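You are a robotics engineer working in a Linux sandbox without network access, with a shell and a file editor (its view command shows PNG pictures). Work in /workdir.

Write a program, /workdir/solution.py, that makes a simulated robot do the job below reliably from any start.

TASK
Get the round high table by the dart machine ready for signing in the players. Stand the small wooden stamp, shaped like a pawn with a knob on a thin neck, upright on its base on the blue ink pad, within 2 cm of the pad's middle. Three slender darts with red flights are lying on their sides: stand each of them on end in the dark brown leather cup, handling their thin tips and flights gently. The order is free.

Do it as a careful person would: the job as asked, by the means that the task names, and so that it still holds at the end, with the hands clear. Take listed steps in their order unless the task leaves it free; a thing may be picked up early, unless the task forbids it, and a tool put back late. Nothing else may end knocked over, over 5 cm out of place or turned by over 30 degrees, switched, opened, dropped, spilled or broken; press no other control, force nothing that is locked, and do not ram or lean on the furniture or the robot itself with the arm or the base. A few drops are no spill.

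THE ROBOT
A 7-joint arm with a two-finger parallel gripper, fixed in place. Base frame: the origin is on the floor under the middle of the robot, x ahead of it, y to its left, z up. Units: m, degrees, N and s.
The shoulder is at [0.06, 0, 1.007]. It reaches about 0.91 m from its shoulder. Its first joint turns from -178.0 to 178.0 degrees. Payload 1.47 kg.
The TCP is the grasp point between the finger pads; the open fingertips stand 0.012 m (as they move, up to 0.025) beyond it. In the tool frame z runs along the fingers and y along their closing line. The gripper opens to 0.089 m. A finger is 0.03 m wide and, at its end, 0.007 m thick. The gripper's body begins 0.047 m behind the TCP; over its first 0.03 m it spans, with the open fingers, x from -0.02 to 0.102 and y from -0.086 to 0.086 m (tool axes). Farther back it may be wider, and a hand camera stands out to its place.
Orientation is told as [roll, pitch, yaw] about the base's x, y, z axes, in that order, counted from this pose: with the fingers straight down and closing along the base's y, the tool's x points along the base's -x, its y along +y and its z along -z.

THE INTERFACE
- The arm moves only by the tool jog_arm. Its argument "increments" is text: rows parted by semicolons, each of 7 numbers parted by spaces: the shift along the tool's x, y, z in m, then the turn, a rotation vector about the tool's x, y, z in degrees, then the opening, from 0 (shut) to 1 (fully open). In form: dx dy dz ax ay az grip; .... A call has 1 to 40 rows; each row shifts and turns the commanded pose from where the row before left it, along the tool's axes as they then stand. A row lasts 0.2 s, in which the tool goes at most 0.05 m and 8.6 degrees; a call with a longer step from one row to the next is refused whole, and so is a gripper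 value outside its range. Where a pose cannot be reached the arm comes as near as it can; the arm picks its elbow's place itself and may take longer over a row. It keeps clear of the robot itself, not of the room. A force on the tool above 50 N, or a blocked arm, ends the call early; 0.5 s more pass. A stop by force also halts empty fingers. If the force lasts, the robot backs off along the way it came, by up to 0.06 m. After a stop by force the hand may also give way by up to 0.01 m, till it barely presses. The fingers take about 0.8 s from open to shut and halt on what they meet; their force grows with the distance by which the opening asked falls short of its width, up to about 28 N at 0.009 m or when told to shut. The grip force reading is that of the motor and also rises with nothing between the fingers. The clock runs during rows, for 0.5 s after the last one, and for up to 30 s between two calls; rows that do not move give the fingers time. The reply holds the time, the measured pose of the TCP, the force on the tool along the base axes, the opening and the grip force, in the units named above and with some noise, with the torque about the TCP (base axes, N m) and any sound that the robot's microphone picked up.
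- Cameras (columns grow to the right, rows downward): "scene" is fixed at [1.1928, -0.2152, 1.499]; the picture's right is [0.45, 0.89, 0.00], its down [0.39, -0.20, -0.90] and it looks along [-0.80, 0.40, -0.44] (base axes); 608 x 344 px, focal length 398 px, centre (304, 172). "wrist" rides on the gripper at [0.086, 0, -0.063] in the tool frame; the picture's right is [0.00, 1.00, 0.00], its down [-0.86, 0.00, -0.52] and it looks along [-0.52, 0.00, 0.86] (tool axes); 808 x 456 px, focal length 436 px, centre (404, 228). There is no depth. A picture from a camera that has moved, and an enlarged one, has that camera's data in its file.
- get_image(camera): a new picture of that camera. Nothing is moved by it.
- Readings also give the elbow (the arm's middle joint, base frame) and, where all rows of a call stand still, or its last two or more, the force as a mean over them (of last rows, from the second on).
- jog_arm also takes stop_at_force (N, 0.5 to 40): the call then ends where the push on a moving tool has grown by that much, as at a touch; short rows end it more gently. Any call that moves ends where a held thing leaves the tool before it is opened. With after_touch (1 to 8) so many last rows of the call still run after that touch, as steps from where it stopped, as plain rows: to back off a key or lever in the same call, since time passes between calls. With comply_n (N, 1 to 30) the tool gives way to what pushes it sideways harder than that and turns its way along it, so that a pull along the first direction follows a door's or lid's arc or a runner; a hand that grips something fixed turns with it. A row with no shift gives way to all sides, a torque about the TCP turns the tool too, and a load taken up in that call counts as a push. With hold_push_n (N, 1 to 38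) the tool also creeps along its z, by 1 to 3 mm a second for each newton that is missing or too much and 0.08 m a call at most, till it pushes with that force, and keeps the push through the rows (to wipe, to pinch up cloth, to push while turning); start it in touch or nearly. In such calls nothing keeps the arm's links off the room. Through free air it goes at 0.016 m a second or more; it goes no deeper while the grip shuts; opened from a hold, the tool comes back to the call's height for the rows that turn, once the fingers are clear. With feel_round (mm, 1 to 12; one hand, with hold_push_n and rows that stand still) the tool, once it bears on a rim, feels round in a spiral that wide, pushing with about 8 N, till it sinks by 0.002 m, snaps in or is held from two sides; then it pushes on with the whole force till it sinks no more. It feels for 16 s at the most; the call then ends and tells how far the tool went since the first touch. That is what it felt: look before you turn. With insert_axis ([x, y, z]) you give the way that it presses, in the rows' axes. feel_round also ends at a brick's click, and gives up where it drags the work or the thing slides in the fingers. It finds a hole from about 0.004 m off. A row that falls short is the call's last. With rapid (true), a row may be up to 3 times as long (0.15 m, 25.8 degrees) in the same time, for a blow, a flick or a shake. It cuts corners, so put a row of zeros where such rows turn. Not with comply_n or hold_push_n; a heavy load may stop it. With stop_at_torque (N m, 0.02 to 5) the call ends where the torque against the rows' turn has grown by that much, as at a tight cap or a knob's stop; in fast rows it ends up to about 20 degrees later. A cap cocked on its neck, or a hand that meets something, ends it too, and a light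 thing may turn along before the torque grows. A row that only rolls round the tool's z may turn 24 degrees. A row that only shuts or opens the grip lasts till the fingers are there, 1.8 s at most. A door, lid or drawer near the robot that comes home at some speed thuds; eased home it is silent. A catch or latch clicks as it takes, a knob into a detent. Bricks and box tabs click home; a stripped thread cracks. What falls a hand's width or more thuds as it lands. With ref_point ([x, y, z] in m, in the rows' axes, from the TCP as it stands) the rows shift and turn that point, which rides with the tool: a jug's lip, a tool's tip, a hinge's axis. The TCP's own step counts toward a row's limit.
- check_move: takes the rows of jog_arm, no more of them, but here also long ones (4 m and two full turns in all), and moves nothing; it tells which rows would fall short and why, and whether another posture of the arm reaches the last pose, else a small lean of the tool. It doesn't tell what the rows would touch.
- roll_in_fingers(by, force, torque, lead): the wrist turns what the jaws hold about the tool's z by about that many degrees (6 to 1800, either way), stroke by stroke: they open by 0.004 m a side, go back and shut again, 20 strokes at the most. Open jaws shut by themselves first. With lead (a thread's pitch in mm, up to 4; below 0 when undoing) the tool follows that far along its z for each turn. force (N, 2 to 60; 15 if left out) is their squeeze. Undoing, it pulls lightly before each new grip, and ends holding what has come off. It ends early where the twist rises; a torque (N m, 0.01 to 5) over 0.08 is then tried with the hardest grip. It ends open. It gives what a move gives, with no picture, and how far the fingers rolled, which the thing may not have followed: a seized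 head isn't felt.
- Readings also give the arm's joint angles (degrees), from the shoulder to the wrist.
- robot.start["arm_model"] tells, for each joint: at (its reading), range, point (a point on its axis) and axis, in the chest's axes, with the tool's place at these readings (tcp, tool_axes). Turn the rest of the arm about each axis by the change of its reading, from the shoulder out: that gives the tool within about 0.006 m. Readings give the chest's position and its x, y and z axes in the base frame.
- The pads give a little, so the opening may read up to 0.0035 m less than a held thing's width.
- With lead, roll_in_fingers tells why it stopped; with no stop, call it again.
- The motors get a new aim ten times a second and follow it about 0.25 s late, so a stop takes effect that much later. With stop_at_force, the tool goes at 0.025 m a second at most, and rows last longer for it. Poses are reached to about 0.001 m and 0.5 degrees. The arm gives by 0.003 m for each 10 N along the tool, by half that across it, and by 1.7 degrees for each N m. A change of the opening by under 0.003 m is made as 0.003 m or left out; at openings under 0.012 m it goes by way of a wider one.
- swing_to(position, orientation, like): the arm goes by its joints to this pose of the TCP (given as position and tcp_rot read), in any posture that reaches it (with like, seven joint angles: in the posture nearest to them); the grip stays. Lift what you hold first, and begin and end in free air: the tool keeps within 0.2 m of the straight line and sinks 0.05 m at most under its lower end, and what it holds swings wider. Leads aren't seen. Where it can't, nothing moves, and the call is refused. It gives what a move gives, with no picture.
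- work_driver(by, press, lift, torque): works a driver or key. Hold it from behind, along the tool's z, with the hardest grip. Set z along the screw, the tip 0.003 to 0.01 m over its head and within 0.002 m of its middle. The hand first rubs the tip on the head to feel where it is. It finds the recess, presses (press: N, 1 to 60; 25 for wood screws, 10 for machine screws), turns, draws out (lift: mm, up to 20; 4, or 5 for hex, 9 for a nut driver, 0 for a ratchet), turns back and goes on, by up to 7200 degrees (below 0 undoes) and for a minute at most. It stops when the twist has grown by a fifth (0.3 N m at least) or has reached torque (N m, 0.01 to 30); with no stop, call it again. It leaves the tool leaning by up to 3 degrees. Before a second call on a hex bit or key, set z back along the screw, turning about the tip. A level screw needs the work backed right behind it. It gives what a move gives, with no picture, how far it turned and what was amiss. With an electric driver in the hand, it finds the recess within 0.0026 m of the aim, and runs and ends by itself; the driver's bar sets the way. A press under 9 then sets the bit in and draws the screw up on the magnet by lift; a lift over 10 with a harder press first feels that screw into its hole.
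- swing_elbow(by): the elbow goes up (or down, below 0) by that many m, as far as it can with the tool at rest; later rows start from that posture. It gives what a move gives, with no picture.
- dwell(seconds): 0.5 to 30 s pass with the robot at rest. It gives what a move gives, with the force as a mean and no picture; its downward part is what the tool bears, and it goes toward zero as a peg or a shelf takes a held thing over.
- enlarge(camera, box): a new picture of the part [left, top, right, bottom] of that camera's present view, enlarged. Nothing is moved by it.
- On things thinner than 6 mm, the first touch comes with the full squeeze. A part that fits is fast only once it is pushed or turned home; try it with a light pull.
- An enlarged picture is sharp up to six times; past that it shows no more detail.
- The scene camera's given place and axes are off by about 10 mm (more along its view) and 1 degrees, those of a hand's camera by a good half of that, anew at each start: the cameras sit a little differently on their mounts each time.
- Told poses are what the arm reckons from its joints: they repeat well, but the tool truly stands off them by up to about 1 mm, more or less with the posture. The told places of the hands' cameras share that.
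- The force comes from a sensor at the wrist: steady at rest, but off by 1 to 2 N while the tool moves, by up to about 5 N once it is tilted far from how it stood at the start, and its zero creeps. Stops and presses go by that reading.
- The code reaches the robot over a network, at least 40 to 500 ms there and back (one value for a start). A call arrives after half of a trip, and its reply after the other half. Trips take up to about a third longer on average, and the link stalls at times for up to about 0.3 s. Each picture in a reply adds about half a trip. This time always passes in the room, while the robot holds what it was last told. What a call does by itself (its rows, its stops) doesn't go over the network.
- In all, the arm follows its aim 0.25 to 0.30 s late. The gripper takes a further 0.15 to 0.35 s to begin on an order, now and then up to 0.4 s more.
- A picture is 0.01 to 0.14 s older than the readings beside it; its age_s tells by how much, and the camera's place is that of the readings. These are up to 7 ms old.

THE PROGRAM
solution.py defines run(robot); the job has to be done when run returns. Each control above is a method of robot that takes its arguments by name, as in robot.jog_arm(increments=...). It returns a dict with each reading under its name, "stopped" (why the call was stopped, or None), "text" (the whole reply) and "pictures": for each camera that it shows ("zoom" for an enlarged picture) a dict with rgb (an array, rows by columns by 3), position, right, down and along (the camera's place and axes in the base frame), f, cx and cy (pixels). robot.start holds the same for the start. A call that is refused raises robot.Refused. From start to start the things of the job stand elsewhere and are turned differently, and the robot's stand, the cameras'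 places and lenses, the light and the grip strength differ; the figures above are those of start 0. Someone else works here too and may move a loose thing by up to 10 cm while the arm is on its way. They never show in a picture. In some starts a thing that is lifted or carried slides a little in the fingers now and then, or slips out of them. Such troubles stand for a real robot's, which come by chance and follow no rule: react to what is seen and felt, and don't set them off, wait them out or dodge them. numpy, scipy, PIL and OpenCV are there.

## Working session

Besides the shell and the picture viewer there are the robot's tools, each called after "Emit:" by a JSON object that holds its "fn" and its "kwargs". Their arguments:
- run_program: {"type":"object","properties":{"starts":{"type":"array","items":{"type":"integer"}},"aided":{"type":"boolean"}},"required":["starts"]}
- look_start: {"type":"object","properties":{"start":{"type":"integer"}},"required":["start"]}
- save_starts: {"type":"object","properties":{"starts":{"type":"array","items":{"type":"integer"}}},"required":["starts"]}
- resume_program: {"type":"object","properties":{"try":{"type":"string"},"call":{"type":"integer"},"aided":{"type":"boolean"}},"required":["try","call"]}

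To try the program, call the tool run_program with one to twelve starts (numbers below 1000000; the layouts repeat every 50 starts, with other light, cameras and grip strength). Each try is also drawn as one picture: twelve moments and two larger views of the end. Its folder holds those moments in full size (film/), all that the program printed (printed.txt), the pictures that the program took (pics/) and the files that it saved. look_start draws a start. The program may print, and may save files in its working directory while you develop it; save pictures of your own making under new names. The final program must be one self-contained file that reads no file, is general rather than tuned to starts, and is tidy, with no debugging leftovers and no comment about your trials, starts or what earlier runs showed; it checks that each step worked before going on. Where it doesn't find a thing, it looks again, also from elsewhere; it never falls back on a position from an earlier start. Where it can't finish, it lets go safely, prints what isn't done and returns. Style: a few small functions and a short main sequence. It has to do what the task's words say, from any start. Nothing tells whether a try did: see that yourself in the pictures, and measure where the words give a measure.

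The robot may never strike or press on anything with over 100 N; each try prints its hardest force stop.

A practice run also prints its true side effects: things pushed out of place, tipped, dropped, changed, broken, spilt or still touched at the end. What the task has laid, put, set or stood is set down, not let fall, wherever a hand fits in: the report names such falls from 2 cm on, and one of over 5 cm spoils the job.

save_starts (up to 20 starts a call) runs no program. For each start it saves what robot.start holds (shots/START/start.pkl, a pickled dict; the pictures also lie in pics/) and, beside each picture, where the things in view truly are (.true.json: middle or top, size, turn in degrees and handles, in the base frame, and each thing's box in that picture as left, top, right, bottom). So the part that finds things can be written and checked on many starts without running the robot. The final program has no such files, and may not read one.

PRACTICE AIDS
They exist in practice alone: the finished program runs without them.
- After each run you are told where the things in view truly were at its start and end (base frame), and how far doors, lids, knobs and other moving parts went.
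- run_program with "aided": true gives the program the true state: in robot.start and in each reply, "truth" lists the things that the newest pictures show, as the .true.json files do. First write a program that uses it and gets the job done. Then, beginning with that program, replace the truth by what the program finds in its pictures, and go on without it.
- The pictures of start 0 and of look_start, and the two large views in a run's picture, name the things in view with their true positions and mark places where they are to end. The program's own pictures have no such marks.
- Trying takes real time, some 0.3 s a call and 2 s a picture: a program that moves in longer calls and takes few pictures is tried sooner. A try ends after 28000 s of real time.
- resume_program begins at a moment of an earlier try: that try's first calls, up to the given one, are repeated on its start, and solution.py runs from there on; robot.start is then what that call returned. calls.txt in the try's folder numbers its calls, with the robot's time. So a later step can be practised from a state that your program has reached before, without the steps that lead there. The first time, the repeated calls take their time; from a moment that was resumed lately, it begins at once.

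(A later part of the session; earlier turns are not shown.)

```bash
cd /workdir && cat dev/p1_arm.py dev/p2_table.py
```

```text
"""Stands the stamp on the ink pad and the three darts, tips down, in the leather cup.

The hand's camera looks the table over before every step. A step stands the stamp on the pad, stands one dart in the
cup, or lays a dart so that it can be taken for the cup. A step that goes wrong is begun anew after another look.
"""
from contextlib import suppress
from dataclasses import dataclass, field, replace
from itertools import product

import cv2
import numpy as np
from scipy import ndimage
from scipy.optimize import least_squares
from scipy.spatial.transform import Rotation

UP = np.array([0.0, 0.0, 1.0])
FINGERS_DOWN = np.diag([-1.0, 1.0, -1.0])

# The hand, in the tool frame (m).
FULL_OPENING, LOOKING, NARROW = 0.089, 0.045, 0.018
FINGER_HALF, FINGER_THICK, FINGER_END = 0.016, 0.007, 0.0245
CAMERA_AT = np.array([0.086, 0.0, -0.063])
CAMERA_SLANT = 31.1
SURE_TOUCH = 4.0  # N

# The things (m). Places on a dart are counted from the barrel's front end, where the tip begins.
DARTS = 3
TABLE_RADIUS, HIGH_TABLE = 0.30, 1.0  # its height is measured later
TIP, BARREL_END, SHAFT_END, DART_END = -0.022, 0.050, 0.088, 0.123
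DART_AXIS, FLIGHT_HALF = 0.005, 0.015
CUP_HEIGHT, CUP_FLOOR, CUP_RADIUS, CUP_INSIDE = 0.090, 0.004, 0.0375, 0.034
PAD_SIZE, PAD_HEIGHT = (0.100, 0.070), 0.013
STAMP_BASE, KNOB_HEIGHT = ((-0.031, -0.016, 0.0), (0.031, 0.016, 0.022)), 0.062


class Trouble(Exception):
    """A step did not work out."""


# ---------------------------------------------------------------- geometry

def unit(v):
    return v / np.linalg.norm(v, axis=-1, keepdims=True)


def heading(degrees):
    angle = np.radians(degrees)
    return np.stack([np.cos(angle), np.sin(angle), 0 * angle], -1)


def bearing(v):
    return np.degrees(np.arctan2(v[..., 1], v[..., 0]))


def wrapped(degrees, period=360.0):
    return (degrees + period / 2) % period - period / 2


def turn(axis, degrees):
    return Rotation.from_rotvec(np.radians(np.asarray(degrees, float))[..., None] * axis).as_matrix()


def slanted(azimuth, slant):
    """Tool axes with the fingers `slant` degrees off straight down, toward `azimuth`.

    The closing line is level. The camera is above the fingers for a positive slant, under them for a negative one.
    """
    return turn(UP, azimuth) @ turn(np.array([0.0, -1.0, 0.0]), slant) @ np.diag([1.0, -1.0, -1.0])


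def level_distance(a, b):
    return np.linalg.norm((np.asarray(a) - b)[..., :2], axis=-1)


def box_points(low, high, spacing=0.02):
    counts = np.ceil((np.subtract(high, low)) / spacing).astype(int) + 1
    return np.array(list(product(*map(np.linspace, low, high, counts))))


def finger_points(opening):
    inner = opening / 2
    one = np.vstack([box_points((-FINGER_HALF, inner, -0.022), (FINGER_HALF, inner + FINGER_THICK, FINGER_END), 0.008),
                     box_points((-0.008, inner + 0.014, -0.022), (0.008, inner + 0.014, 0.012), 0.008)])
    return np.vstack([one, one * [1, -1, 1]])


def body_points(opening):
    knuckle = opening / 2 + 0.052
    return np.vstack([box_points((-0.008, -knuckle, -0.065), (0.008, knuckle, -0.037)),
                      box_points((-0.026, -0.051, -0.085), (0.026, 0.051, -0.047)),
                      box_points((-0.056, -0.018, -0.125), (-0.056, 0.018, -0.085)),
                      box_points((-0.038, -0.051, -0.175), (0.038, 0.051, -0.100), 0.026),
                      box_points((0.076, -0.014, -0.105), (0.110, 0.014, -0.069))])


def gap_to(posts, points, radii=0.0):
    """Least distance of each set of points (or balls) from upright cylinders, given as rows of x, y, radius, top."""
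    least = np.full(points.shape[:-2], np.inf)
    for x, y, radius, top in posts:
        aside = np.hypot(points[..., 0] - x, points[..., 1] - y) - radius
        above = points[..., 2] - top
        gap = np.hypot(aside.clip(0), above.clip(0)) + np.maximum(aside, above).clip(None, 0)
        least = np.minimum(least, (gap - radii).min(-1))
    return least


# ---------------------------------------------------------------- the arm

class Kinematics:
    """The arm's model. Every method works on many postures (radians) at once."""

    LINK_RADII = np.repeat([0.058, 0.053, 0.050, 0.043], [9, 6, 3, 5])

    def __init__(self, start):
        model, chest = start["arm_model"], np.array(start["chest position"])
        self.rest = np.radians(model["at"])
        self.points, self.axes = np.array(model["point"]) + chest, unit(np.array(model["axis"]))
        self.tcp = np.array(model["tcp"]) + chest
        self.tool = Rotation.from_matrix(np.array(model["tool_axes"]).T).as_matrix()
        self.shoulder = self.points[0]
        self.low, self.high = np.radians(np.array(model["range"]) + [8, -8]).T
        self.low[[3, 5]] = np.radians([33, 12])  # keeps the elbow and the wrist from going straight

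    def forward(self, q):
        rot, shift, points, axes = np.tile(np.eye(3), (len(q), 1, 1)), np.zeros((len(q), 3)), [], []
        for point, axis, angle in zip(self.points, self.axes, (q - self.rest).T):
            points.append(rot @ point + shift)
            axes.append(rot @ axis)
            rot = rot @ Rotation.from_rotvec(np.outer(angle, axis)).as_matrix()
            shift = points[-1] - rot @ point
        return rot @ self.tcp + shift, rot @ self.tool, np.stack(points, 1), np.stack(axes, 1)

    def refine(self, q, position, rot, rounds=25, elbow_up=0.0):
        """Postures near q for these poses, and whether each pose is reached."""
        for left in range(rounds, 0, -1):
            tcp, tool, points, axes = self.forward(q)
            miss = np.hstack([position - tcp, 0.3 * Rotation.from_matrix(rot @ tool.transpose(0, 2, 1)).as_rotvec()])
            effect = np.concatenate([np.cross(axes, tcp[:, None] - points), 0.3 * axes], 2)
            wish = -q * np.eye(7)[2] * elbow_up * (left > 10)
            stiff = effect.transpose(0, 2, 1) @ effect + 3e-4 * np.eye(6)
            step = wish + (effect @ np.linalg.solve(stiff, (miss - (wish[:, None] @ effect)[:, 0])[..., None]))[..., 0]
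            q = q + step / np.maximum(1, np.abs(step).max(1, keepdims=True) / 0.4)
            q[:, :6] = q[:, :6].clip(self.low[:6], self.high[:6])
        return q, np.linalg.norm(miss, axis=1) < 5e-4

    def solve(self, position, rot):
        """Elbow-up postures for these poses, and whether each pose is reached."""
        q = np.tile(np.radians([0.0, 10, 0, 75, 0, 80, 0]), (len(position), 1))
        q[:, 0] = np.radians(bearing(position - self.shoulder))
        camera_side = np.einsum("ni,nij->nj", rot[:, :, 0], self.forward(q)[1])
        q[:, 6] = np.radians(bearing(camera_side))
        q, reached = self.refine(q, position, rot, 45, 0.3)
        q[:, 6] = wrapped(q[:, 6], 2 * np.pi)
        return q, reached

    def links(self, q):
        """Centres of the balls that cover the upper arm, elbow, forearm, wrist and flange."""
        tcp, tool, points, axes = self.forward(q)
        spots = ([points[:, 1] + s * axes[:, 2] for s in (0.10, 0.16, 0.22, 0.27)]
                 + [points[:, 1] + 0.07 * axes[:, 2] + 0.075 * axes[:, 1]]
                 + [points[:, 3] + s * axes[:, 3] for s in (-0.08, -0.03, 0.02)]
                 + [points[:, 4] - 0.26 * axes[:, 4] - 0.075 * axes[:, 3]]
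                 + [points[:, 4] - s * axes[:, 4] for s in np.linspace(0.05, 0.30, 6)]
                 + [points[:, 5] + s * axes[:, 5] for s in (-0.05, 0.0, 0.05)]
                 + [tcp - s * tool[:, :, 2] for s in (0.18, 0.21, 0.24, 0.275)]
                 + [(points[:, 5] + tcp - 0.18 * tool[:, :, 2]) / 2])
        return np.stack(spots, 1)

    def room(self, q, opening, posts, load=None):
        """Spare room of each posture. The first post is the table, which the fingers and a load may touch."""
        tcp, tool = self.forward(q)[:2]
        small = finger_points(opening) if load is None else np.vstack([finger_points(opening), load])
        small, body = (tcp[:, None] + part @ tool.transpose(0, 2, 1) for part in (small, body_points(opening)))
        return np.min([gap_to(posts[1:], small), gap_to(posts, body) - 0.007,
                       gap_to(posts, self.links(q), self.LINK_RADII) - 0.012], axis=0)

    def rate(self, stages, posts, load=None):
        """For many ways through the same stages (positions, axes, opening): the last postures and the spare room."""
        q, spare = None, np.inf
        for position, rot, opening in stages:
            q, reached = self.solve(position, rot) if q is None else self.refine(q, position, rot)
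            reached &= (self.low[6] < q[:, 6]) & (q[:, 6] < self.high[6])
            room = np.full(len(q), -np.inf)
            if reached.any():
                room[reached] = self.room(q[reached], opening, posts, load)
            spare = np.minimum(spare, room)
        return q, spare


class Arm:
    """Moves the robot and keeps its latest readings."""

    def __init__(self, robot):
        self.robot, self.reading = robot, robot.start
        self.model = Kinematics(robot.start)
        self.aim = self.position, self.rot
        self.opening = FULL_OPENING
        self.load = None  # points of the held thing, in the tool frame
        self.taken = None  # the posture and pose in which it was taken
        self.tried = []  # poses that steps have made for

    @property
    def position(self):
        return np.array(self.reading["position"], float)

    @property
    def rot(self):
        return Rotation.from_euler("xyz", self.reading["tcp_rot"], degrees=True).as_matrix() @ FINGERS_DOWN

    @property
    def posture(self):
        return np.radians(self.reading["joint angles"])

    def worth_trying(self, position, rot):
        """For many poses: whether the hand has made for it, or for one like it, less than twice."""
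        alike = [(np.linalg.norm(position - old, axis=1) < 0.015) & (np.linalg.norm(rot - axes, axis=(1, 2)) < 0.3)
                 for old, axes in self.tried]
        return np.sum(alike, axis=0) < 2

    def note(self, reading, position, rot):
        """Takes in a move's reply and tells whether the tool got to its aim."""
        self.reading = reading
        arrived = not reading["stopped"] and np.linalg.norm(self.position - position) < 0.004
        self.aim = (position, rot) if arrived else (self.position, self.rot)
        if self.load is not None and reading["opening"] < 0.0015:
            self.load = None
            raise Trouble("the held thing left the fingers")
        return arrived

    def glide(self, position, rot=None, opening=None, step=0.025, **guard):
        """A straight move; tells whether it got to its end."""
        here, axes = self.aim
        rot = axes if rot is None else rot
        self.opening = self.opening if opening is None else opening
        spin = Rotation.from_matrix(axes.T @ rot).as_rotvec(degrees=True)
        count = int(np.clip(np.ceil(max(np.linalg.norm(position - here) / step, np.linalg.norm(spin) / 5)), 1, 40))
        rows = [[*(position - here) / count @ axes @ turn(spin, k / count), *spin / count, self.opening / FULL_OPENING]
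                for k in range(count)]
        text = "; ".join(" ".join(f"{value:.6f}" for value in row) for row in rows)
        return self.note(self.robot.jog_arm(increments=text, **guard), position, rot)

    def move(self, position, rot=None, opening=None, step=0.025):
        if not self.glide(position, rot, opening, step) and np.linalg.norm(self.position - position) > 0.008:
            raise Trouble("a move fell short")

    def feel(self, position, rot=None, beyond=0.0, force=2.0, step=0.002):
        """A slow move, and on downward by `beyond`, that ends at a touch; tells whether there was one.

        The force reading is unsteady in motion, so a light touch well above `position` is tried with a firmer push.
        """
        for push in np.arange(force, SURE_TOUCH + 0.1):
            self.glide(position - beyond * UP, rot, step=step, stop_at_force=float(push))
            if not self.reading["stopped"] or self.position[2] < position[2] + 0.008:
                break
        return bool(self.reading["stopped"])

    def draw_back(self, distance):
        """Away from where the fingers point, as far as the arm can."""
        self.glide(self.aim[0] - distance * self.aim[1][:, 2])

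    def jaws(self, opening):
        self.glide(*self.aim, opening)
        return self.reading["opening"]

    def let_go(self, opening):
        self.load = None
        self.jaws(opening)

    def route(self, goal, posts):
        """Postures that take the tool to a goal posture along a line, arched as little as clears everything."""
        start, model, posts = self.posture, self.model, posts[:1] + posts
        ends = model.forward(np.array([start, goal]))[0]
        wanted = min(0.015, model.room(np.array([start, goal]), self.opening, posts, self.load).min() - 0.003)
        best, most = None, min(0.0, wanted)
        even = list(np.linspace(0, 1, int(np.abs(goal - start).max() / 1.0) + 2))
        shapes = even, [0] + even, even + [1], [0] + even + [1]
        for arch, shares in product((0.0, 0.03, 0.06, 0.10, 0.15, 0.20, 0.27), shapes):
            share = np.array(shares)[:, None]
            way, line = start + share * (goal - start), ends[0] + share * (ends[1] - ends[0])
            line[:, 2] = line[:, 2].clip(ends[:, 2].min() + arch)
            position, rot = model.forward(way)[:2]
            exact, reached = model.refine(way, line, rot)
            way[:, 1] -= (line - position)[:, 2] / level_distance(position, model.shoulder)
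            way[reached] = exact[reached]
            way[:, 6] = way[:, 6].clip(-3.0, 3.0)
            way[0], way[-1] = start, goal
            fine = np.vstack([np.linspace(a, b, 12) for a, b in zip(way, way[1:])])
            if (spare := model.room(fine, self.opening, posts, self.load).min()) > most:
                best, most = way[1:], spare
                if spare > wanted:
                    break
        if best is None:
            raise Trouble("there is no clear way for the arm")
        return best

    def travel(self, goal, posts):
        way = self.route(goal, posts)
        for q, position, rot in zip(way, *self.model.forward(way)[:2]):
            self.swing(q, position, rot)

    def swing(self, q, position, rot):
        angles = Rotation.from_matrix(rot @ FINGERS_DOWN).as_euler("xyz", degrees=True)
        try:
            reading = self.robot.swing_to(position=position.tolist(), orientation=angles.tolist(),
                                          like=np.degrees(q).tolist())
        except self.robot.Refused:
            return self.move(position, rot)
        if not self.note(reading, position, rot) and reading["stopped"]:
            raise Trouble(f"a swing was stopped: {reading['stopped']}")


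# ---------------------------------------------------------------- what is where

# Upright cylinders that cover each thing: x and y in the thing's axes, radius, height.
POSTS = {
    "cup": [(0, 0, CUP_RADIUS, CUP_HEIGHT)],
    "pad": [(x, 0, 0.043, PAD_HEIGHT) for x in (-0.025, 0.025)],
    "stamp": [(x, 0, 0.022, 0.022) for x in (-0.016, 0.016)] + [(0, 0, 0.016, 0.078)],
    "fallen stamp": [(0.011, y, 0.016, 0.032) for y in (-0.02, 0.02)]
                    + [(x, 0, 0.016, 0.032) for x in (0.02, 0.04, 0.062)],
    "token": [(0, 0, 0.014, 0.003)],
    "dart": [(x, 0, 0.006, 0.010) for x in np.arange(-0.015, 0.09, 0.012)]
            + [(x, 0, 0.018, 0.010) for x in (0.098, 0.114)],
}


@dataclass(eq=False)
class Thing:
    """`place` is the middle of its foot; for a thing that lies it is at the heavy end, and `yaw` points from there."""
    shape: str
    place: np.ndarray
    yaw: float = 0.0
    doubt: float = np.inf  # grows with the distance and slant from which it was seen

    kind = property(lambda self: self.shape.split()[-1])
    axes = property(lambda self: turn(UP, self.yaw))
    mark = property(lambda self: self.spots(PATTERNS[self.shape].centre))  # the middle of its first outline

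    def at(self, along):
        return self.place + np.multiply.outer(along, heading(self.yaw))

    def spots(self, points):
        return self.place + points @ self.axes.T

    def matches(self, other):
        crosswise = self.kind == "dart" and abs(wrapped(self.yaw - other.yaw)) > 15
        return self.kind == other.kind and not crosswise and level_distance(self.mark, other.mark) < 0.014


@dataclass
class Table:
    middle: np.ndarray
    things: list = field(default_factory=list)  # without the darts in the cup and what the hand holds
    in_cup: int = 0
    over_cup: bool = False  # a dart was last held over the cup: if it is found nowhere else, it slipped in
    flights: np.ndarray = field(default_factory=lambda: np.zeros((0, 3)))  # seen above the cup, from its middle

    def one(self, kind):
        return next((thing for thing in self.things if thing.kind == kind), None)

    cup = property(lambda self: self.one("cup"))
    pad = property(lambda self: self.one("pad"))
    stamp = property(lambda self: self.one("stamp"))
    darts = property(lambda self: [thing for thing in self.things if thing.kind == "dart"])

    def note(self, new):
        """Takes in a sighting, unless there is a surer one of the same thing."""
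        old = next((old for old in self.things if old.matches(new) or old.kind == new.kind != "dart"), None)
        if old is None:
            self.things.append(replace(new))
        elif new.doubt < old.doubt:
            vars(old).update(vars(new))

    def posts(self, *without):
        """The table and its things as upright cylinders (x, y, radius, top), less these and the pad under them."""
        posts = [(*self.middle[:2], TABLE_RADIUS + 0.015, self.middle[2])]
        without += (self.pad,) * any(thing.place[2] > self.middle[2] + PAD_HEIGHT / 2 for thing in without)
        for thing in (thing for thing in self.things if thing not in without):
            for along, aside, radius, height in POSTS[thing.shape]:
                x, y, top = thing.spots([along, aside, height])
                posts.append((x, y, radius, top))
            if thing.kind == "cup":
                spots = thing.place + np.unique((self.flights / 0.012).round(), axis=0) * 0.012
                posts += [(x, y, 0.010, thing.place[2] + DART_END + 0.004) for x, y, _ in spots]
        return posts

    def on_pad(self, points):
        """Whether any of these points is over the pad."""
        pad = self.pad
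        return pad and (np.abs((points - pad.place) @ pad.axes)[:, :2] < np.divide(PAD_SIZE, 2)).all(1).any()

    def all_found(self):
        return None not in (self.cup, self.pad, self.stamp) and len(self.darts) + self.in_cup >= DARTS

    def stamp_stands(self):
        return (None not in (self.stamp, self.pad) and self.stamp.shape == "stamp"
                and level_distance(self.stamp.place, self.pad.place) < 0.014)
```

```bash
cd /workdir && cat dev/p3_see.py dev/p4_eye.py
```

```text
# ---------------------------------------------------------------- pictures

RED, YELLOW, BLUE, DARK, NOT_WOOD = range(5)


def colour_cues(rgb):
    """For each pixel, how much it looks like a flight, like brass or pale wood, ink, the cup, and unlike the table."""
    red, green, blue = cv2.split(cv2.GaussianBlur(np.array(rgb, np.float32), (0, 0), 0.7))
    wood = (red > 1.25 * green) & (green > 1.25 * blue) & (red < 2.5 * green) & (red > 30)
    level = 90.0
    if wood.sum() > 3000:  # the table's wood sets the brightness and evens out the colour cast
        level, green = np.median(red[wood]), green * np.median((red + blue)[wood] / (2 * green[wood]))
    bright, off_wood = np.max([red, green, blue], axis=0), red + blue - 2 * green
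    scale = np.maximum(bright, 0.6 * level) + 10
    around = cv2.morphologyEx(green, cv2.MORPH_OPEN, np.ones((41, 41)))
    shine = (green - around) / (np.maximum(around, 0.6 * level) + 10) - 0.7
    glint = (red > 240) & (blue > 170) & (red > blue + 10) & (shine > 0.3)
    halo = 12 * cv2.GaussianBlur(np.float32(glint), (0, 0), 6)  # a glint tints what is round it

    flight = np.minimum(red - green, off_wood) / (np.maximum(bright, level) + 10) / 0.6
    brass = np.maximum(np.minimum(green - blue, -off_wood) / scale / 0.3 - halo, shine)
    ink = (blue - np.maximum(red, green)) / scale / 0.5
    dark = np.log(level / (bright + 3)) / 2.2
    lit_leather = np.minimum(1 - (green - blue) / (0.25 * bright + 4), 3 * dark).clip(0, 0.6) - 3 * ink.clip(0)
    not_wood = (0.27 - np.log((red + 6) / (np.maximum(green, blue) + 6))) / 0.24
    cues = [cue.clip(0, 1).astype(np.float32) for cue in (flight, brass, ink, np.maximum(dark, lit_leather), not_wood)]
    cues[DARK][ndimage.binary_dilation(cues[RED] > 0.5, iterations=3)] = np.nan  # flights cover the cup's rim
    return cues


@dataclass
class View:
    """A picture with its camera: the columns of `axes` are right, down and along. Hidden pixels are nan."""
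    cues: list
    position: np.ndarray
    axes: np.ndarray
    focal: float
    middle: np.ndarray

    @classmethod
    def of(cls, picture):
        axes = Rotation.from_matrix(np.column_stack([picture[k] for k in ("right", "down", "along")])).as_matrix()
        return cls(colour_cues(picture["rgb"]), np.array(picture["position"], float), axes,
                   picture["f"], np.array([picture["cx"], picture["cy"]]) - 0.5)

    def remounted(self, mount):
        """The view as it truly is, if the camera is shifted by mount[:3] and turned by mount[3:6] on its mount."""
        axes = self.axes @ Rotation.from_rotvec(mount[3:6]).as_matrix()
        return replace(self, position=self.position + self.axes @ mount[:3], axes=axes)

    def pixels(self, points):
        local = (points - self.position) @ self.axes
        return (self.middle + self.focal * local[..., :2] / local[..., 2:].clip(1e-4)).clip(-9999, 9999)

    def on_level(self, pixels, height):
        rays = np.insert((pixels - self.middle) / self.focal, 2, 1, -1) @ self.axes.T
        return self.position + rays * (np.asarray(height)[..., None] - self.position[2]) / rays[..., 2:]

    def steepness(self, points):
        return unit(self.position - points)[..., 2]

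    def sample(self, cue, points):
        where = self.pixels(points).astype(np.float32).reshape(len(points), -1, 2)
        return cv2.remap(self.cues[cue], where, None, cv2.INTER_LINEAR, borderValue=np.nan).reshape(points.shape[:-1])

    def without(self, parts, margin):
        """The view with the hull of each set of points hidden."""
        mask = np.zeros(self.cues[0].shape, np.uint8)
        for points, thickness in product(parts, (cv2.FILLED, 2 * margin)):
            cv2.drawContours(mask, [cv2.convexHull(self.pixels(points).astype(np.int32))], 0, 1, thickness)
        return replace(self, cues=[np.where(mask, np.float32("nan"), cue) for cue in self.cues])


def level_grid(middle, half, pitch):
    steps = np.arange(-round(half / pitch), round(half / pitch) + 1) * pitch
    return middle + np.stack([*np.meshgrid(steps, steps), np.zeros((len(steps),) * 2)], -1)


def find_table(views, height):
    """Middle of the disc of wood within the arm's reach."""
    grid = level_grid(height * UP, 1.2, 0.008)
    radius = level_distance(level_grid(np.zeros(3), TABLE_RADIUS + 0.06, 0.008), 0)
    disc = np.select([radius < TABLE_RADIUS, radius < TABLE_RADIUS + 0.06], [1.0, -1.0])
    wood = sum(np.nan_to_num(1 - 2 * view.sample(NOT_WOOD, grid)) for view in views)
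    score = cv2.filter2D(wood, -1, disc, borderType=cv2.BORDER_CONSTANT) * (level_distance(grid, 0) < 0.95)
    return grid[np.unravel_index(score.argmax(), score.shape)]


@dataclass
class Outline:
    """An edge that shows in one cue, in the thing's axes: its points where it faces the camera, and where not."""
    cue: int
    near: np.ndarray
    far: np.ndarray
    normals: np.ndarray
    weights: tuple = (0.5, 0.5, -0.5, -0.5)  # of the cue across the edge, from inside to outside

    @classmethod
    def box(cls, cue, rear, front, half, low, high):
        corners = np.array([(rear, -half, 0), (front, -half, 0), (front, half, 0), (rear, half, 0)])
        sides = [np.linspace(a, b, int(np.linalg.norm(b - a) / 0.005) + 3)[1:-1]
                 for a, b in zip(corners, np.roll(corners, -1, 0))]
        normals = heading(np.repeat([-90.0, 0, 90, 180], list(map(len, sides))))
        return cls(cue, np.vstack(sides) + low * UP, np.vstack(sides) + high * UP, normals)

    @classmethod
    def ring(cls, cue, inner, outer, height):
        normals = heading(np.arange(0.0, 360, 8))
        return cls(cue, inner * normals + height * UP, outer * normals + height * UP, normals)

    def steps(self, view, places, yaws, width=0.003):
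        """For many poses, at each point of the edge: by how much the cue is stronger inside than outside."""
        spin = turn(UP, yaws).transpose(0, 2, 1)
        near, far, normals = places[:, None] + self.near @ spin, places[:, None] + self.far @ spin, self.normals @ spin
        points = np.where(((view.position - far) * normals).sum(-1, keepdims=True) > 0, near, far)
        offsets = np.linspace(-width, width, 4)
        return view.sample(self.cue, points[:, :, None] + normals[:, :, None] * offsets[:, None]) @ self.weights

    def share(self, view, thing):
        """How much of it is not hidden."""
        return np.isfinite(view.sample(RED, thing.spots(self.far))).mean()

    def contrast(self, view, thing, average):
        """The step at the edge times the cue's strength inside."""
        centre = self.far.mean(0)
        within = np.vstack([centre + share * (self.far - centre) for share in (0.3, 0.6, 0.8)])
        inside = view.sample(self.cue, thing.spots(within))
        steps = self.steps(view, thing.place[None], np.array([thing.yaw]))
        steps, inside = steps[np.isfinite(steps)], inside[np.isfinite(inside)]
        return average(steps) * inside.mean() if min(len(steps), len(inside)) >= 8 else 0.0


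@dataclass
class Pattern:
    """How a thing looks. It is known by its first two outlines; any others help to place it."""
    shape: str
    outlines: list
    yaws: np.ndarray
    in_sight: float  # least share of an outline that is not hidden
    clear: float  # least contrast of an outline

    centre = property(lambda self: self.outlines[0].far.mean(0))
    size = property(lambda self: np.ptp(self.outlines[0].far[:, :2], axis=0))

    def blobs(self, view, middle):
        """Places over the table where the first cue is strongest over about its outline's area."""
        grid = level_grid(middle + self.centre[2] * UP, TABLE_RADIUS + 0.02, 0.003)
        width = self.size.min()
        strength = cv2.GaussianBlur(np.nan_to_num(view.sample(self.outlines[0].cue, grid)), (0, 0), width / 0.009)
        peaks = (strength == ndimage.maximum_filter(strength, int(width / 0.003))) & (strength > 0.15)
        peaks &= (level_distance(grid, middle) < TABLE_RADIUS + 0.02 - width / 1.6) & (view.steepness(grid) > 0.55)
        return grid[peaks][np.argsort(-strength[peaks])[:6]]

    def fit(self, view, blob, yaws):
        """How well the first outline suits the picture at the best pose near a blob, and the thing in that pose."""
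        span = self.size.max() / 3
        shifts = np.linspace(-span, span, 2 * int(span / 0.0045) + 1)
        poses = np.array(list(product(shifts, shifts, yaws)))  # along the thing, across it, yaw
        nudges = np.array(list(product((0, -0.002, 0.002, -0.005, 0.005), (0, -0.002, 0.002), (0, -2, 2))))
        for size in (1, 1, 1, 0.5, 0.5, 0.25, 0.25, 0.12, 0.06):
            places = blob + np.einsum("nij,nj->ni", turn(UP, poses[:, 2]), poses * [1, 1, 0] - self.centre)
            width = 0.003 if size > 0.5 else 0.0016
            steps = [outline.steps(view, places, poses[:, 2], width) for outline in self.outlines]
            scores = np.array([np.nan_to_num(each).mean(1) for each in steps])
            best = scores.sum(0).argmax()
            thing, poses = Thing(self.shape, places[best], poses[best, 2]), poses[best] + size * nudges
        plainness = view.steepness(blob) * self.share(view, thing) + 1e-3
        thing.doubt = np.linalg.norm(view.position - blob) / plainness ** 2
        return scores[0, best], thing

    def share(self, view, thing):
        return min(outline.share(view, thing) for outline in self.outlines[:2])

    def suits(self, view, thing, average=np.median):
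        contrast = min(outline.contrast(view, thing, average) for outline in self.outlines[:2])
        return contrast >= self.clear and self.share(view, thing) >= self.in_sight

    def matches(self, view, table):
        """What the view shows of this pattern, with scores. A thing seen against the pad is sought on top of it."""
        for blob in self.blobs(view, table.middle):
            score, thing = self.fit(view, blob, self.yaws)
            centres = thing.spots(np.array([outline.far.mean(0) for outline in self.outlines[:2]]))
            raised = view.on_level(view.pixels(centres), centres[:, 2] + PAD_HEIGHT)
            if thing.kind in ("stamp", "dart") and table.on_pad(raised):
                score, thing = self.fit(view, raised[0], self.yaws)
            on_table = level_distance(thing.place, table.middle) < TABLE_RADIUS + 0.015
            if on_table and thing.doubt < 1.1 and self.suits(view, thing):
                yield score, thing


FLIGHT = Outline.box(RED, SHAFT_END, DART_END, FLIGHT_HALF, DART_AXIS, DART_AXIS)
BARREL = Outline.box(YELLOW, 0, BARREL_END, 0.0045, DART_AXIS, DART_AXIS)
SHAFT = Outline.box(NOT_WOOD, BARREL_END, SHAFT_END, 0.0018, DART_AXIS, DART_AXIS)
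POINT = Outline.box(NOT_WOOD, -0.018, 0, 0.0012, DART_AXIS, DART_AXIS)
INK = Outline.box(BLUE, -0.045, 0.045, 0.030, PAD_HEIGHT, PAD_HEIGHT)
RIM = [Outline.ring(DARK, CUP_INSIDE, far_side, CUP_HEIGHT) for far_side in (CUP_RADIUS - 0.0005, CUP_INSIDE)]
BASE_SIDE = Outline.box(YELLOW, 0.005, 0.023, 0.031, 0.002, 0.032)
RUBBER = Outline.box(BLUE, 0, 0.005, 0.030, 0.031, 0.031)
NECK = replace(Outline.box(BLUE, 0.026, 0.042, 0.007, 0.016, 0.016), weights=(-1, -1, 0.5, 0.5))  # it hides the ink
PATTERNS = {pattern.shape: pattern for pattern in [
    Pattern("cup", RIM, np.zeros(1), 0.75, 0.09),
    Pattern("pad", [INK], np.arange(0.0, 180, 9), 0.5, 0.08),
    Pattern("dart", [FLIGHT, BARREL, SHAFT, POINT], np.arange(0.0, 360, 4), 0.6, 0.05),
    Pattern("stamp", [Outline.box(YELLOW, -0.031, 0.031, 0.016, 0.005, 0.022)], np.arange(0.0, 180, 10), 0.75, 0.09),
    Pattern("fallen stamp", [BASE_SIDE, RUBBER, NECK], np.arange(0.0, 360, 12), 0.75, 0.05),
    Pattern("token", [Outline.ring(YELLOW, 0.013, 0.013, 0.002)], np.zeros(1), 0.95, 0.55)]}


def seek(kind, view, table):
    """The things of this kind that a view shows, the best match first."""
    patterns = [pattern for pattern in PATTERNS.values() if pattern.shape.endswith(kind)]
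    found = [pair for pattern in patterns for pair in pattern.matches(view, table)]
    return [thing for _, thing in sorted(found, key=lambda pair: -pair[0])]


def sightings(view, table):
    """What a view shows; it is noted on the table as well."""
    found = []
    for kind in ("cup", "pad", "dart", "dart", "stamp", "token"):  # twice, for darts whose flights touch
        things = seek(kind, view, table)[:DARTS if kind == "dart" else 1]
        found += things
        for thing in things:
            table.note(thing)
            if kind in ("dart", "stamp"):  # what is explained must not pass for something else of that colour
                outlines = PATTERNS[thing.shape].outlines
                view = view.without([thing.spots(np.vstack([each.near, each.far])) for each in outlines], 2)
    return found


# ---------------------------------------------------------------- looking

MOUNT_SPREAD = np.array([0.004, 0.004, 0.008, 0.009, 0.009, 0.009])  # m and radians


def inward(arm, position):
    return unit((arm.model.shoulder - position) * [1, 1, 0])


def adjusted(views, marks, seen, mount, height):
    """The mount and the table's height with which each mark falls on the pixels where it was seen."""
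    def misfit(x):
        cameras = [view.remounted(x[:6]) for view in views]
        places = np.column_stack([x[7:].reshape(-1, 2), np.array(marks)[:, 2] - height + x[6]])
        pixels = [cameras[view].pixels(places[mark]) - pixel for view, mark, pixel in seen]
        return np.concatenate([*np.multiply(pixels, 2), x[:6] / MOUNT_SPREAD, [(x[6] - HIGH_TABLE) / 0.05]])

    guess = np.concatenate([mount, [height], *(mark[:2] for mark in marks)])
    x = least_squares(misfit, guess, loss="cauchy", f_scale=2.5, x_scale=0.001).x
    return x[:6], x[6]


class Eye:
    """Looks with the hand's camera."""

    def __init__(self, arm):
        self.arm, self.mount = arm, np.zeros(6)
        self.doubted = []  # sightings that could not be followed up, or that the fingers did not bear out

    def aim(self, table, target, distance, azimuth=0, slant=CAMERA_SLANT):
        """Brings the camera above a target, leaning outward no more than it must; tells whether it could."""
        out = bearing(-inward(self.arm, target))
        rot = turn(heading(out - 90), np.arange(0.0, 56, 5)) @ slanted(out + azimuth, slant)
        along = rot @ turn(heading(-90), CAMERA_SLANT) @ UP
        position = target - distance * along - rot @ CAMERA_AT
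        q, spare = self.arm.model.rate([(position, rot, FULL_OPENING)], table.posts())
        if spare.max() > 0.02:
            self.arm.travel(q[(spare > 0.02).argmax()], table.posts())
            if self.arm.load is None and self.arm.opening < FULL_OPENING:
                self.arm.jaws(FULL_OPENING)
        return spare.max() > 0.02

    def shoot(self):
        """A view as the camera's told place gives it, and the fingers that stand in it."""
        arm = self.arm
        fingers = np.split(finger_points(arm.reading["opening"]), 2)
        fingers = [arm.position + np.vstack([finger, finger - 0.02 * UP]) @ arm.rot.T for finger in fingers]
        return View.of(arm.robot.get_image(camera="wrist")["pictures"]["wrist"]), fingers

    def clear(self, view, fingers):
        return view.remounted(self.mount).without(fingers, 12)

    def view(self):
        return self.clear(*self.shoot())

    def confirm(self, table, thing):
        """Measures a thing anew. If it seems gone the step ends, unless a close look has since found it there."""
        view, pattern = self.view(), PATTERNS[thing.shape]
        again = pattern.fit(view, thing.mark, thing.yaw + np.arange(-8, 9, 2))[1]
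        contrasts = [each.contrast(view, again, np.mean) * again.matches(thing)
                     for each in pattern.outlines[:2] if each.share(view, thing) > 0.5]
        if again.matches(thing) and pattern.suits(view, again, np.mean):
            table.note(again)
        elif min(contrasts, default=1) < pattern.clear / 2 and not any(map(thing.matches, self.doubted)):
            self.doubted.append(replace(thing))
            raise Trouble(f"the {thing.kind} is no longer where it was")

    def overviews(self, table):
        return [(table.middle + shift * inward(self.arm, table.middle), 0.44) for shift in (0.13, -0.13)]

    def calibrate(self, table):
        """Finds how the camera sits on its mount, and the table's height, from things seen from several sides."""
        shots = [self.shoot() for vantage in self.overviews(table) if self.aim(table, *vantage)]
        for shot in shots:
            sightings(self.clear(*shot), table)
        target = np.mean([thing.at(0.05) for thing in table.things if thing.kind != "cup"] or [table.middle], 0)
        sides = [(target, 0.30, 90, 15), (target, 0.30, 0, 50), (target, 0.30, -90, 15)]
        shots += [self.shoot() for vantage in sides if self.aim(table, *vantage)]
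        for _ in range(3):
            views = [self.clear(*shot) for shot in shots]
            table.middle, table.things, marks, seen = find_table(views, table.middle[2]), [], [], []
            for index, view in enumerate(views):
                for thing in sightings(view, table):
                    if thing.kind != "stamp" and PATTERNS[thing.shape].share(view, thing) > 0.9:
                        gaps = [np.linalg.norm(thing.mark - other) for other in marks] + [0.025]
                        seen.append((index, np.argmin(gaps), view.pixels(thing.mark)))
                        marks += [thing.mark] * int(np.argmin(gaps) == len(marks))
            if len(seen) < len(marks) + 3:
                raise Trouble("too little was seen to set the camera by")
            told = [view for view, _ in shots]
            self.mount, table.middle[2] = adjusted(told, marks, seen, self.mount, table.middle[2])

    def inspect(self, table, fresh, thing):
        """Puts what is seen from close above in the place of a first sighting; returns it if it bears that out."""
        if not self.aim(table, thing.mark, 0.25):
            return thing
        fresh.things.remove(thing)
        sightings(view := self.view(), fresh)
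        nearby = (new for new in fresh.things if level_distance(new.place, thing.place) < 0.04)
        again = next((new for new in nearby if new.kind == thing.kind), None)
        if again and again.kind == "cup":
            grid = level_grid(again.mark + 0.005 * UP, 0.056, 0.002)
            red = ndimage.binary_opening(view.sample(RED, grid) > 0.6) & (level_distance(grid, again.place) < 0.056)
            table.flights = grid[red] - again.place
        return again

    def unsure(self, table):
        """The sightings that want a close look. From afar, flights in the cup can pass for a lying dart's."""
        kinds = ["stamp", "cup"] + ["dart"] * (len(table.darts) + table.in_cup > DARTS)
        return [thing for thing in table.things if thing.kind in kinds or any(map(thing.matches, self.doubted))]

    def survey(self, table):
        """Looks the table over afresh, and from nearer and other sides for as long as something is missing."""
        fresh, sure = Table(table.middle, in_cup=table.in_cup), []
        for vantage in self.overviews(table):
            if self.aim(table, *vantage):
                sightings(self.view(), fresh)
        spots = [old.mark for old in table.things if old.kind != "token" and not any(map(old.matches, fresh.things))]
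        spots += list(table.middle + 0.17 * heading(np.arange(0.0, 360, 60)))
        for slant, spot in product((CAMERA_SLANT, 55), spots):
            for _ in range(6):
                if unsure := [thing for thing in self.unsure(fresh) if thing not in sure]:
                    sure.append(self.inspect(table, fresh, unsure[-1]))
            if fresh.all_found():
                break
            if self.aim(table, spot, 0.30, 0, slant):
                sightings(self.view(), fresh)
        if table.over_cup and len(fresh.darts) + table.in_cup < DARTS:
            table.in_cup += 1
        table.things, table.over_cup = fresh.things, False
```

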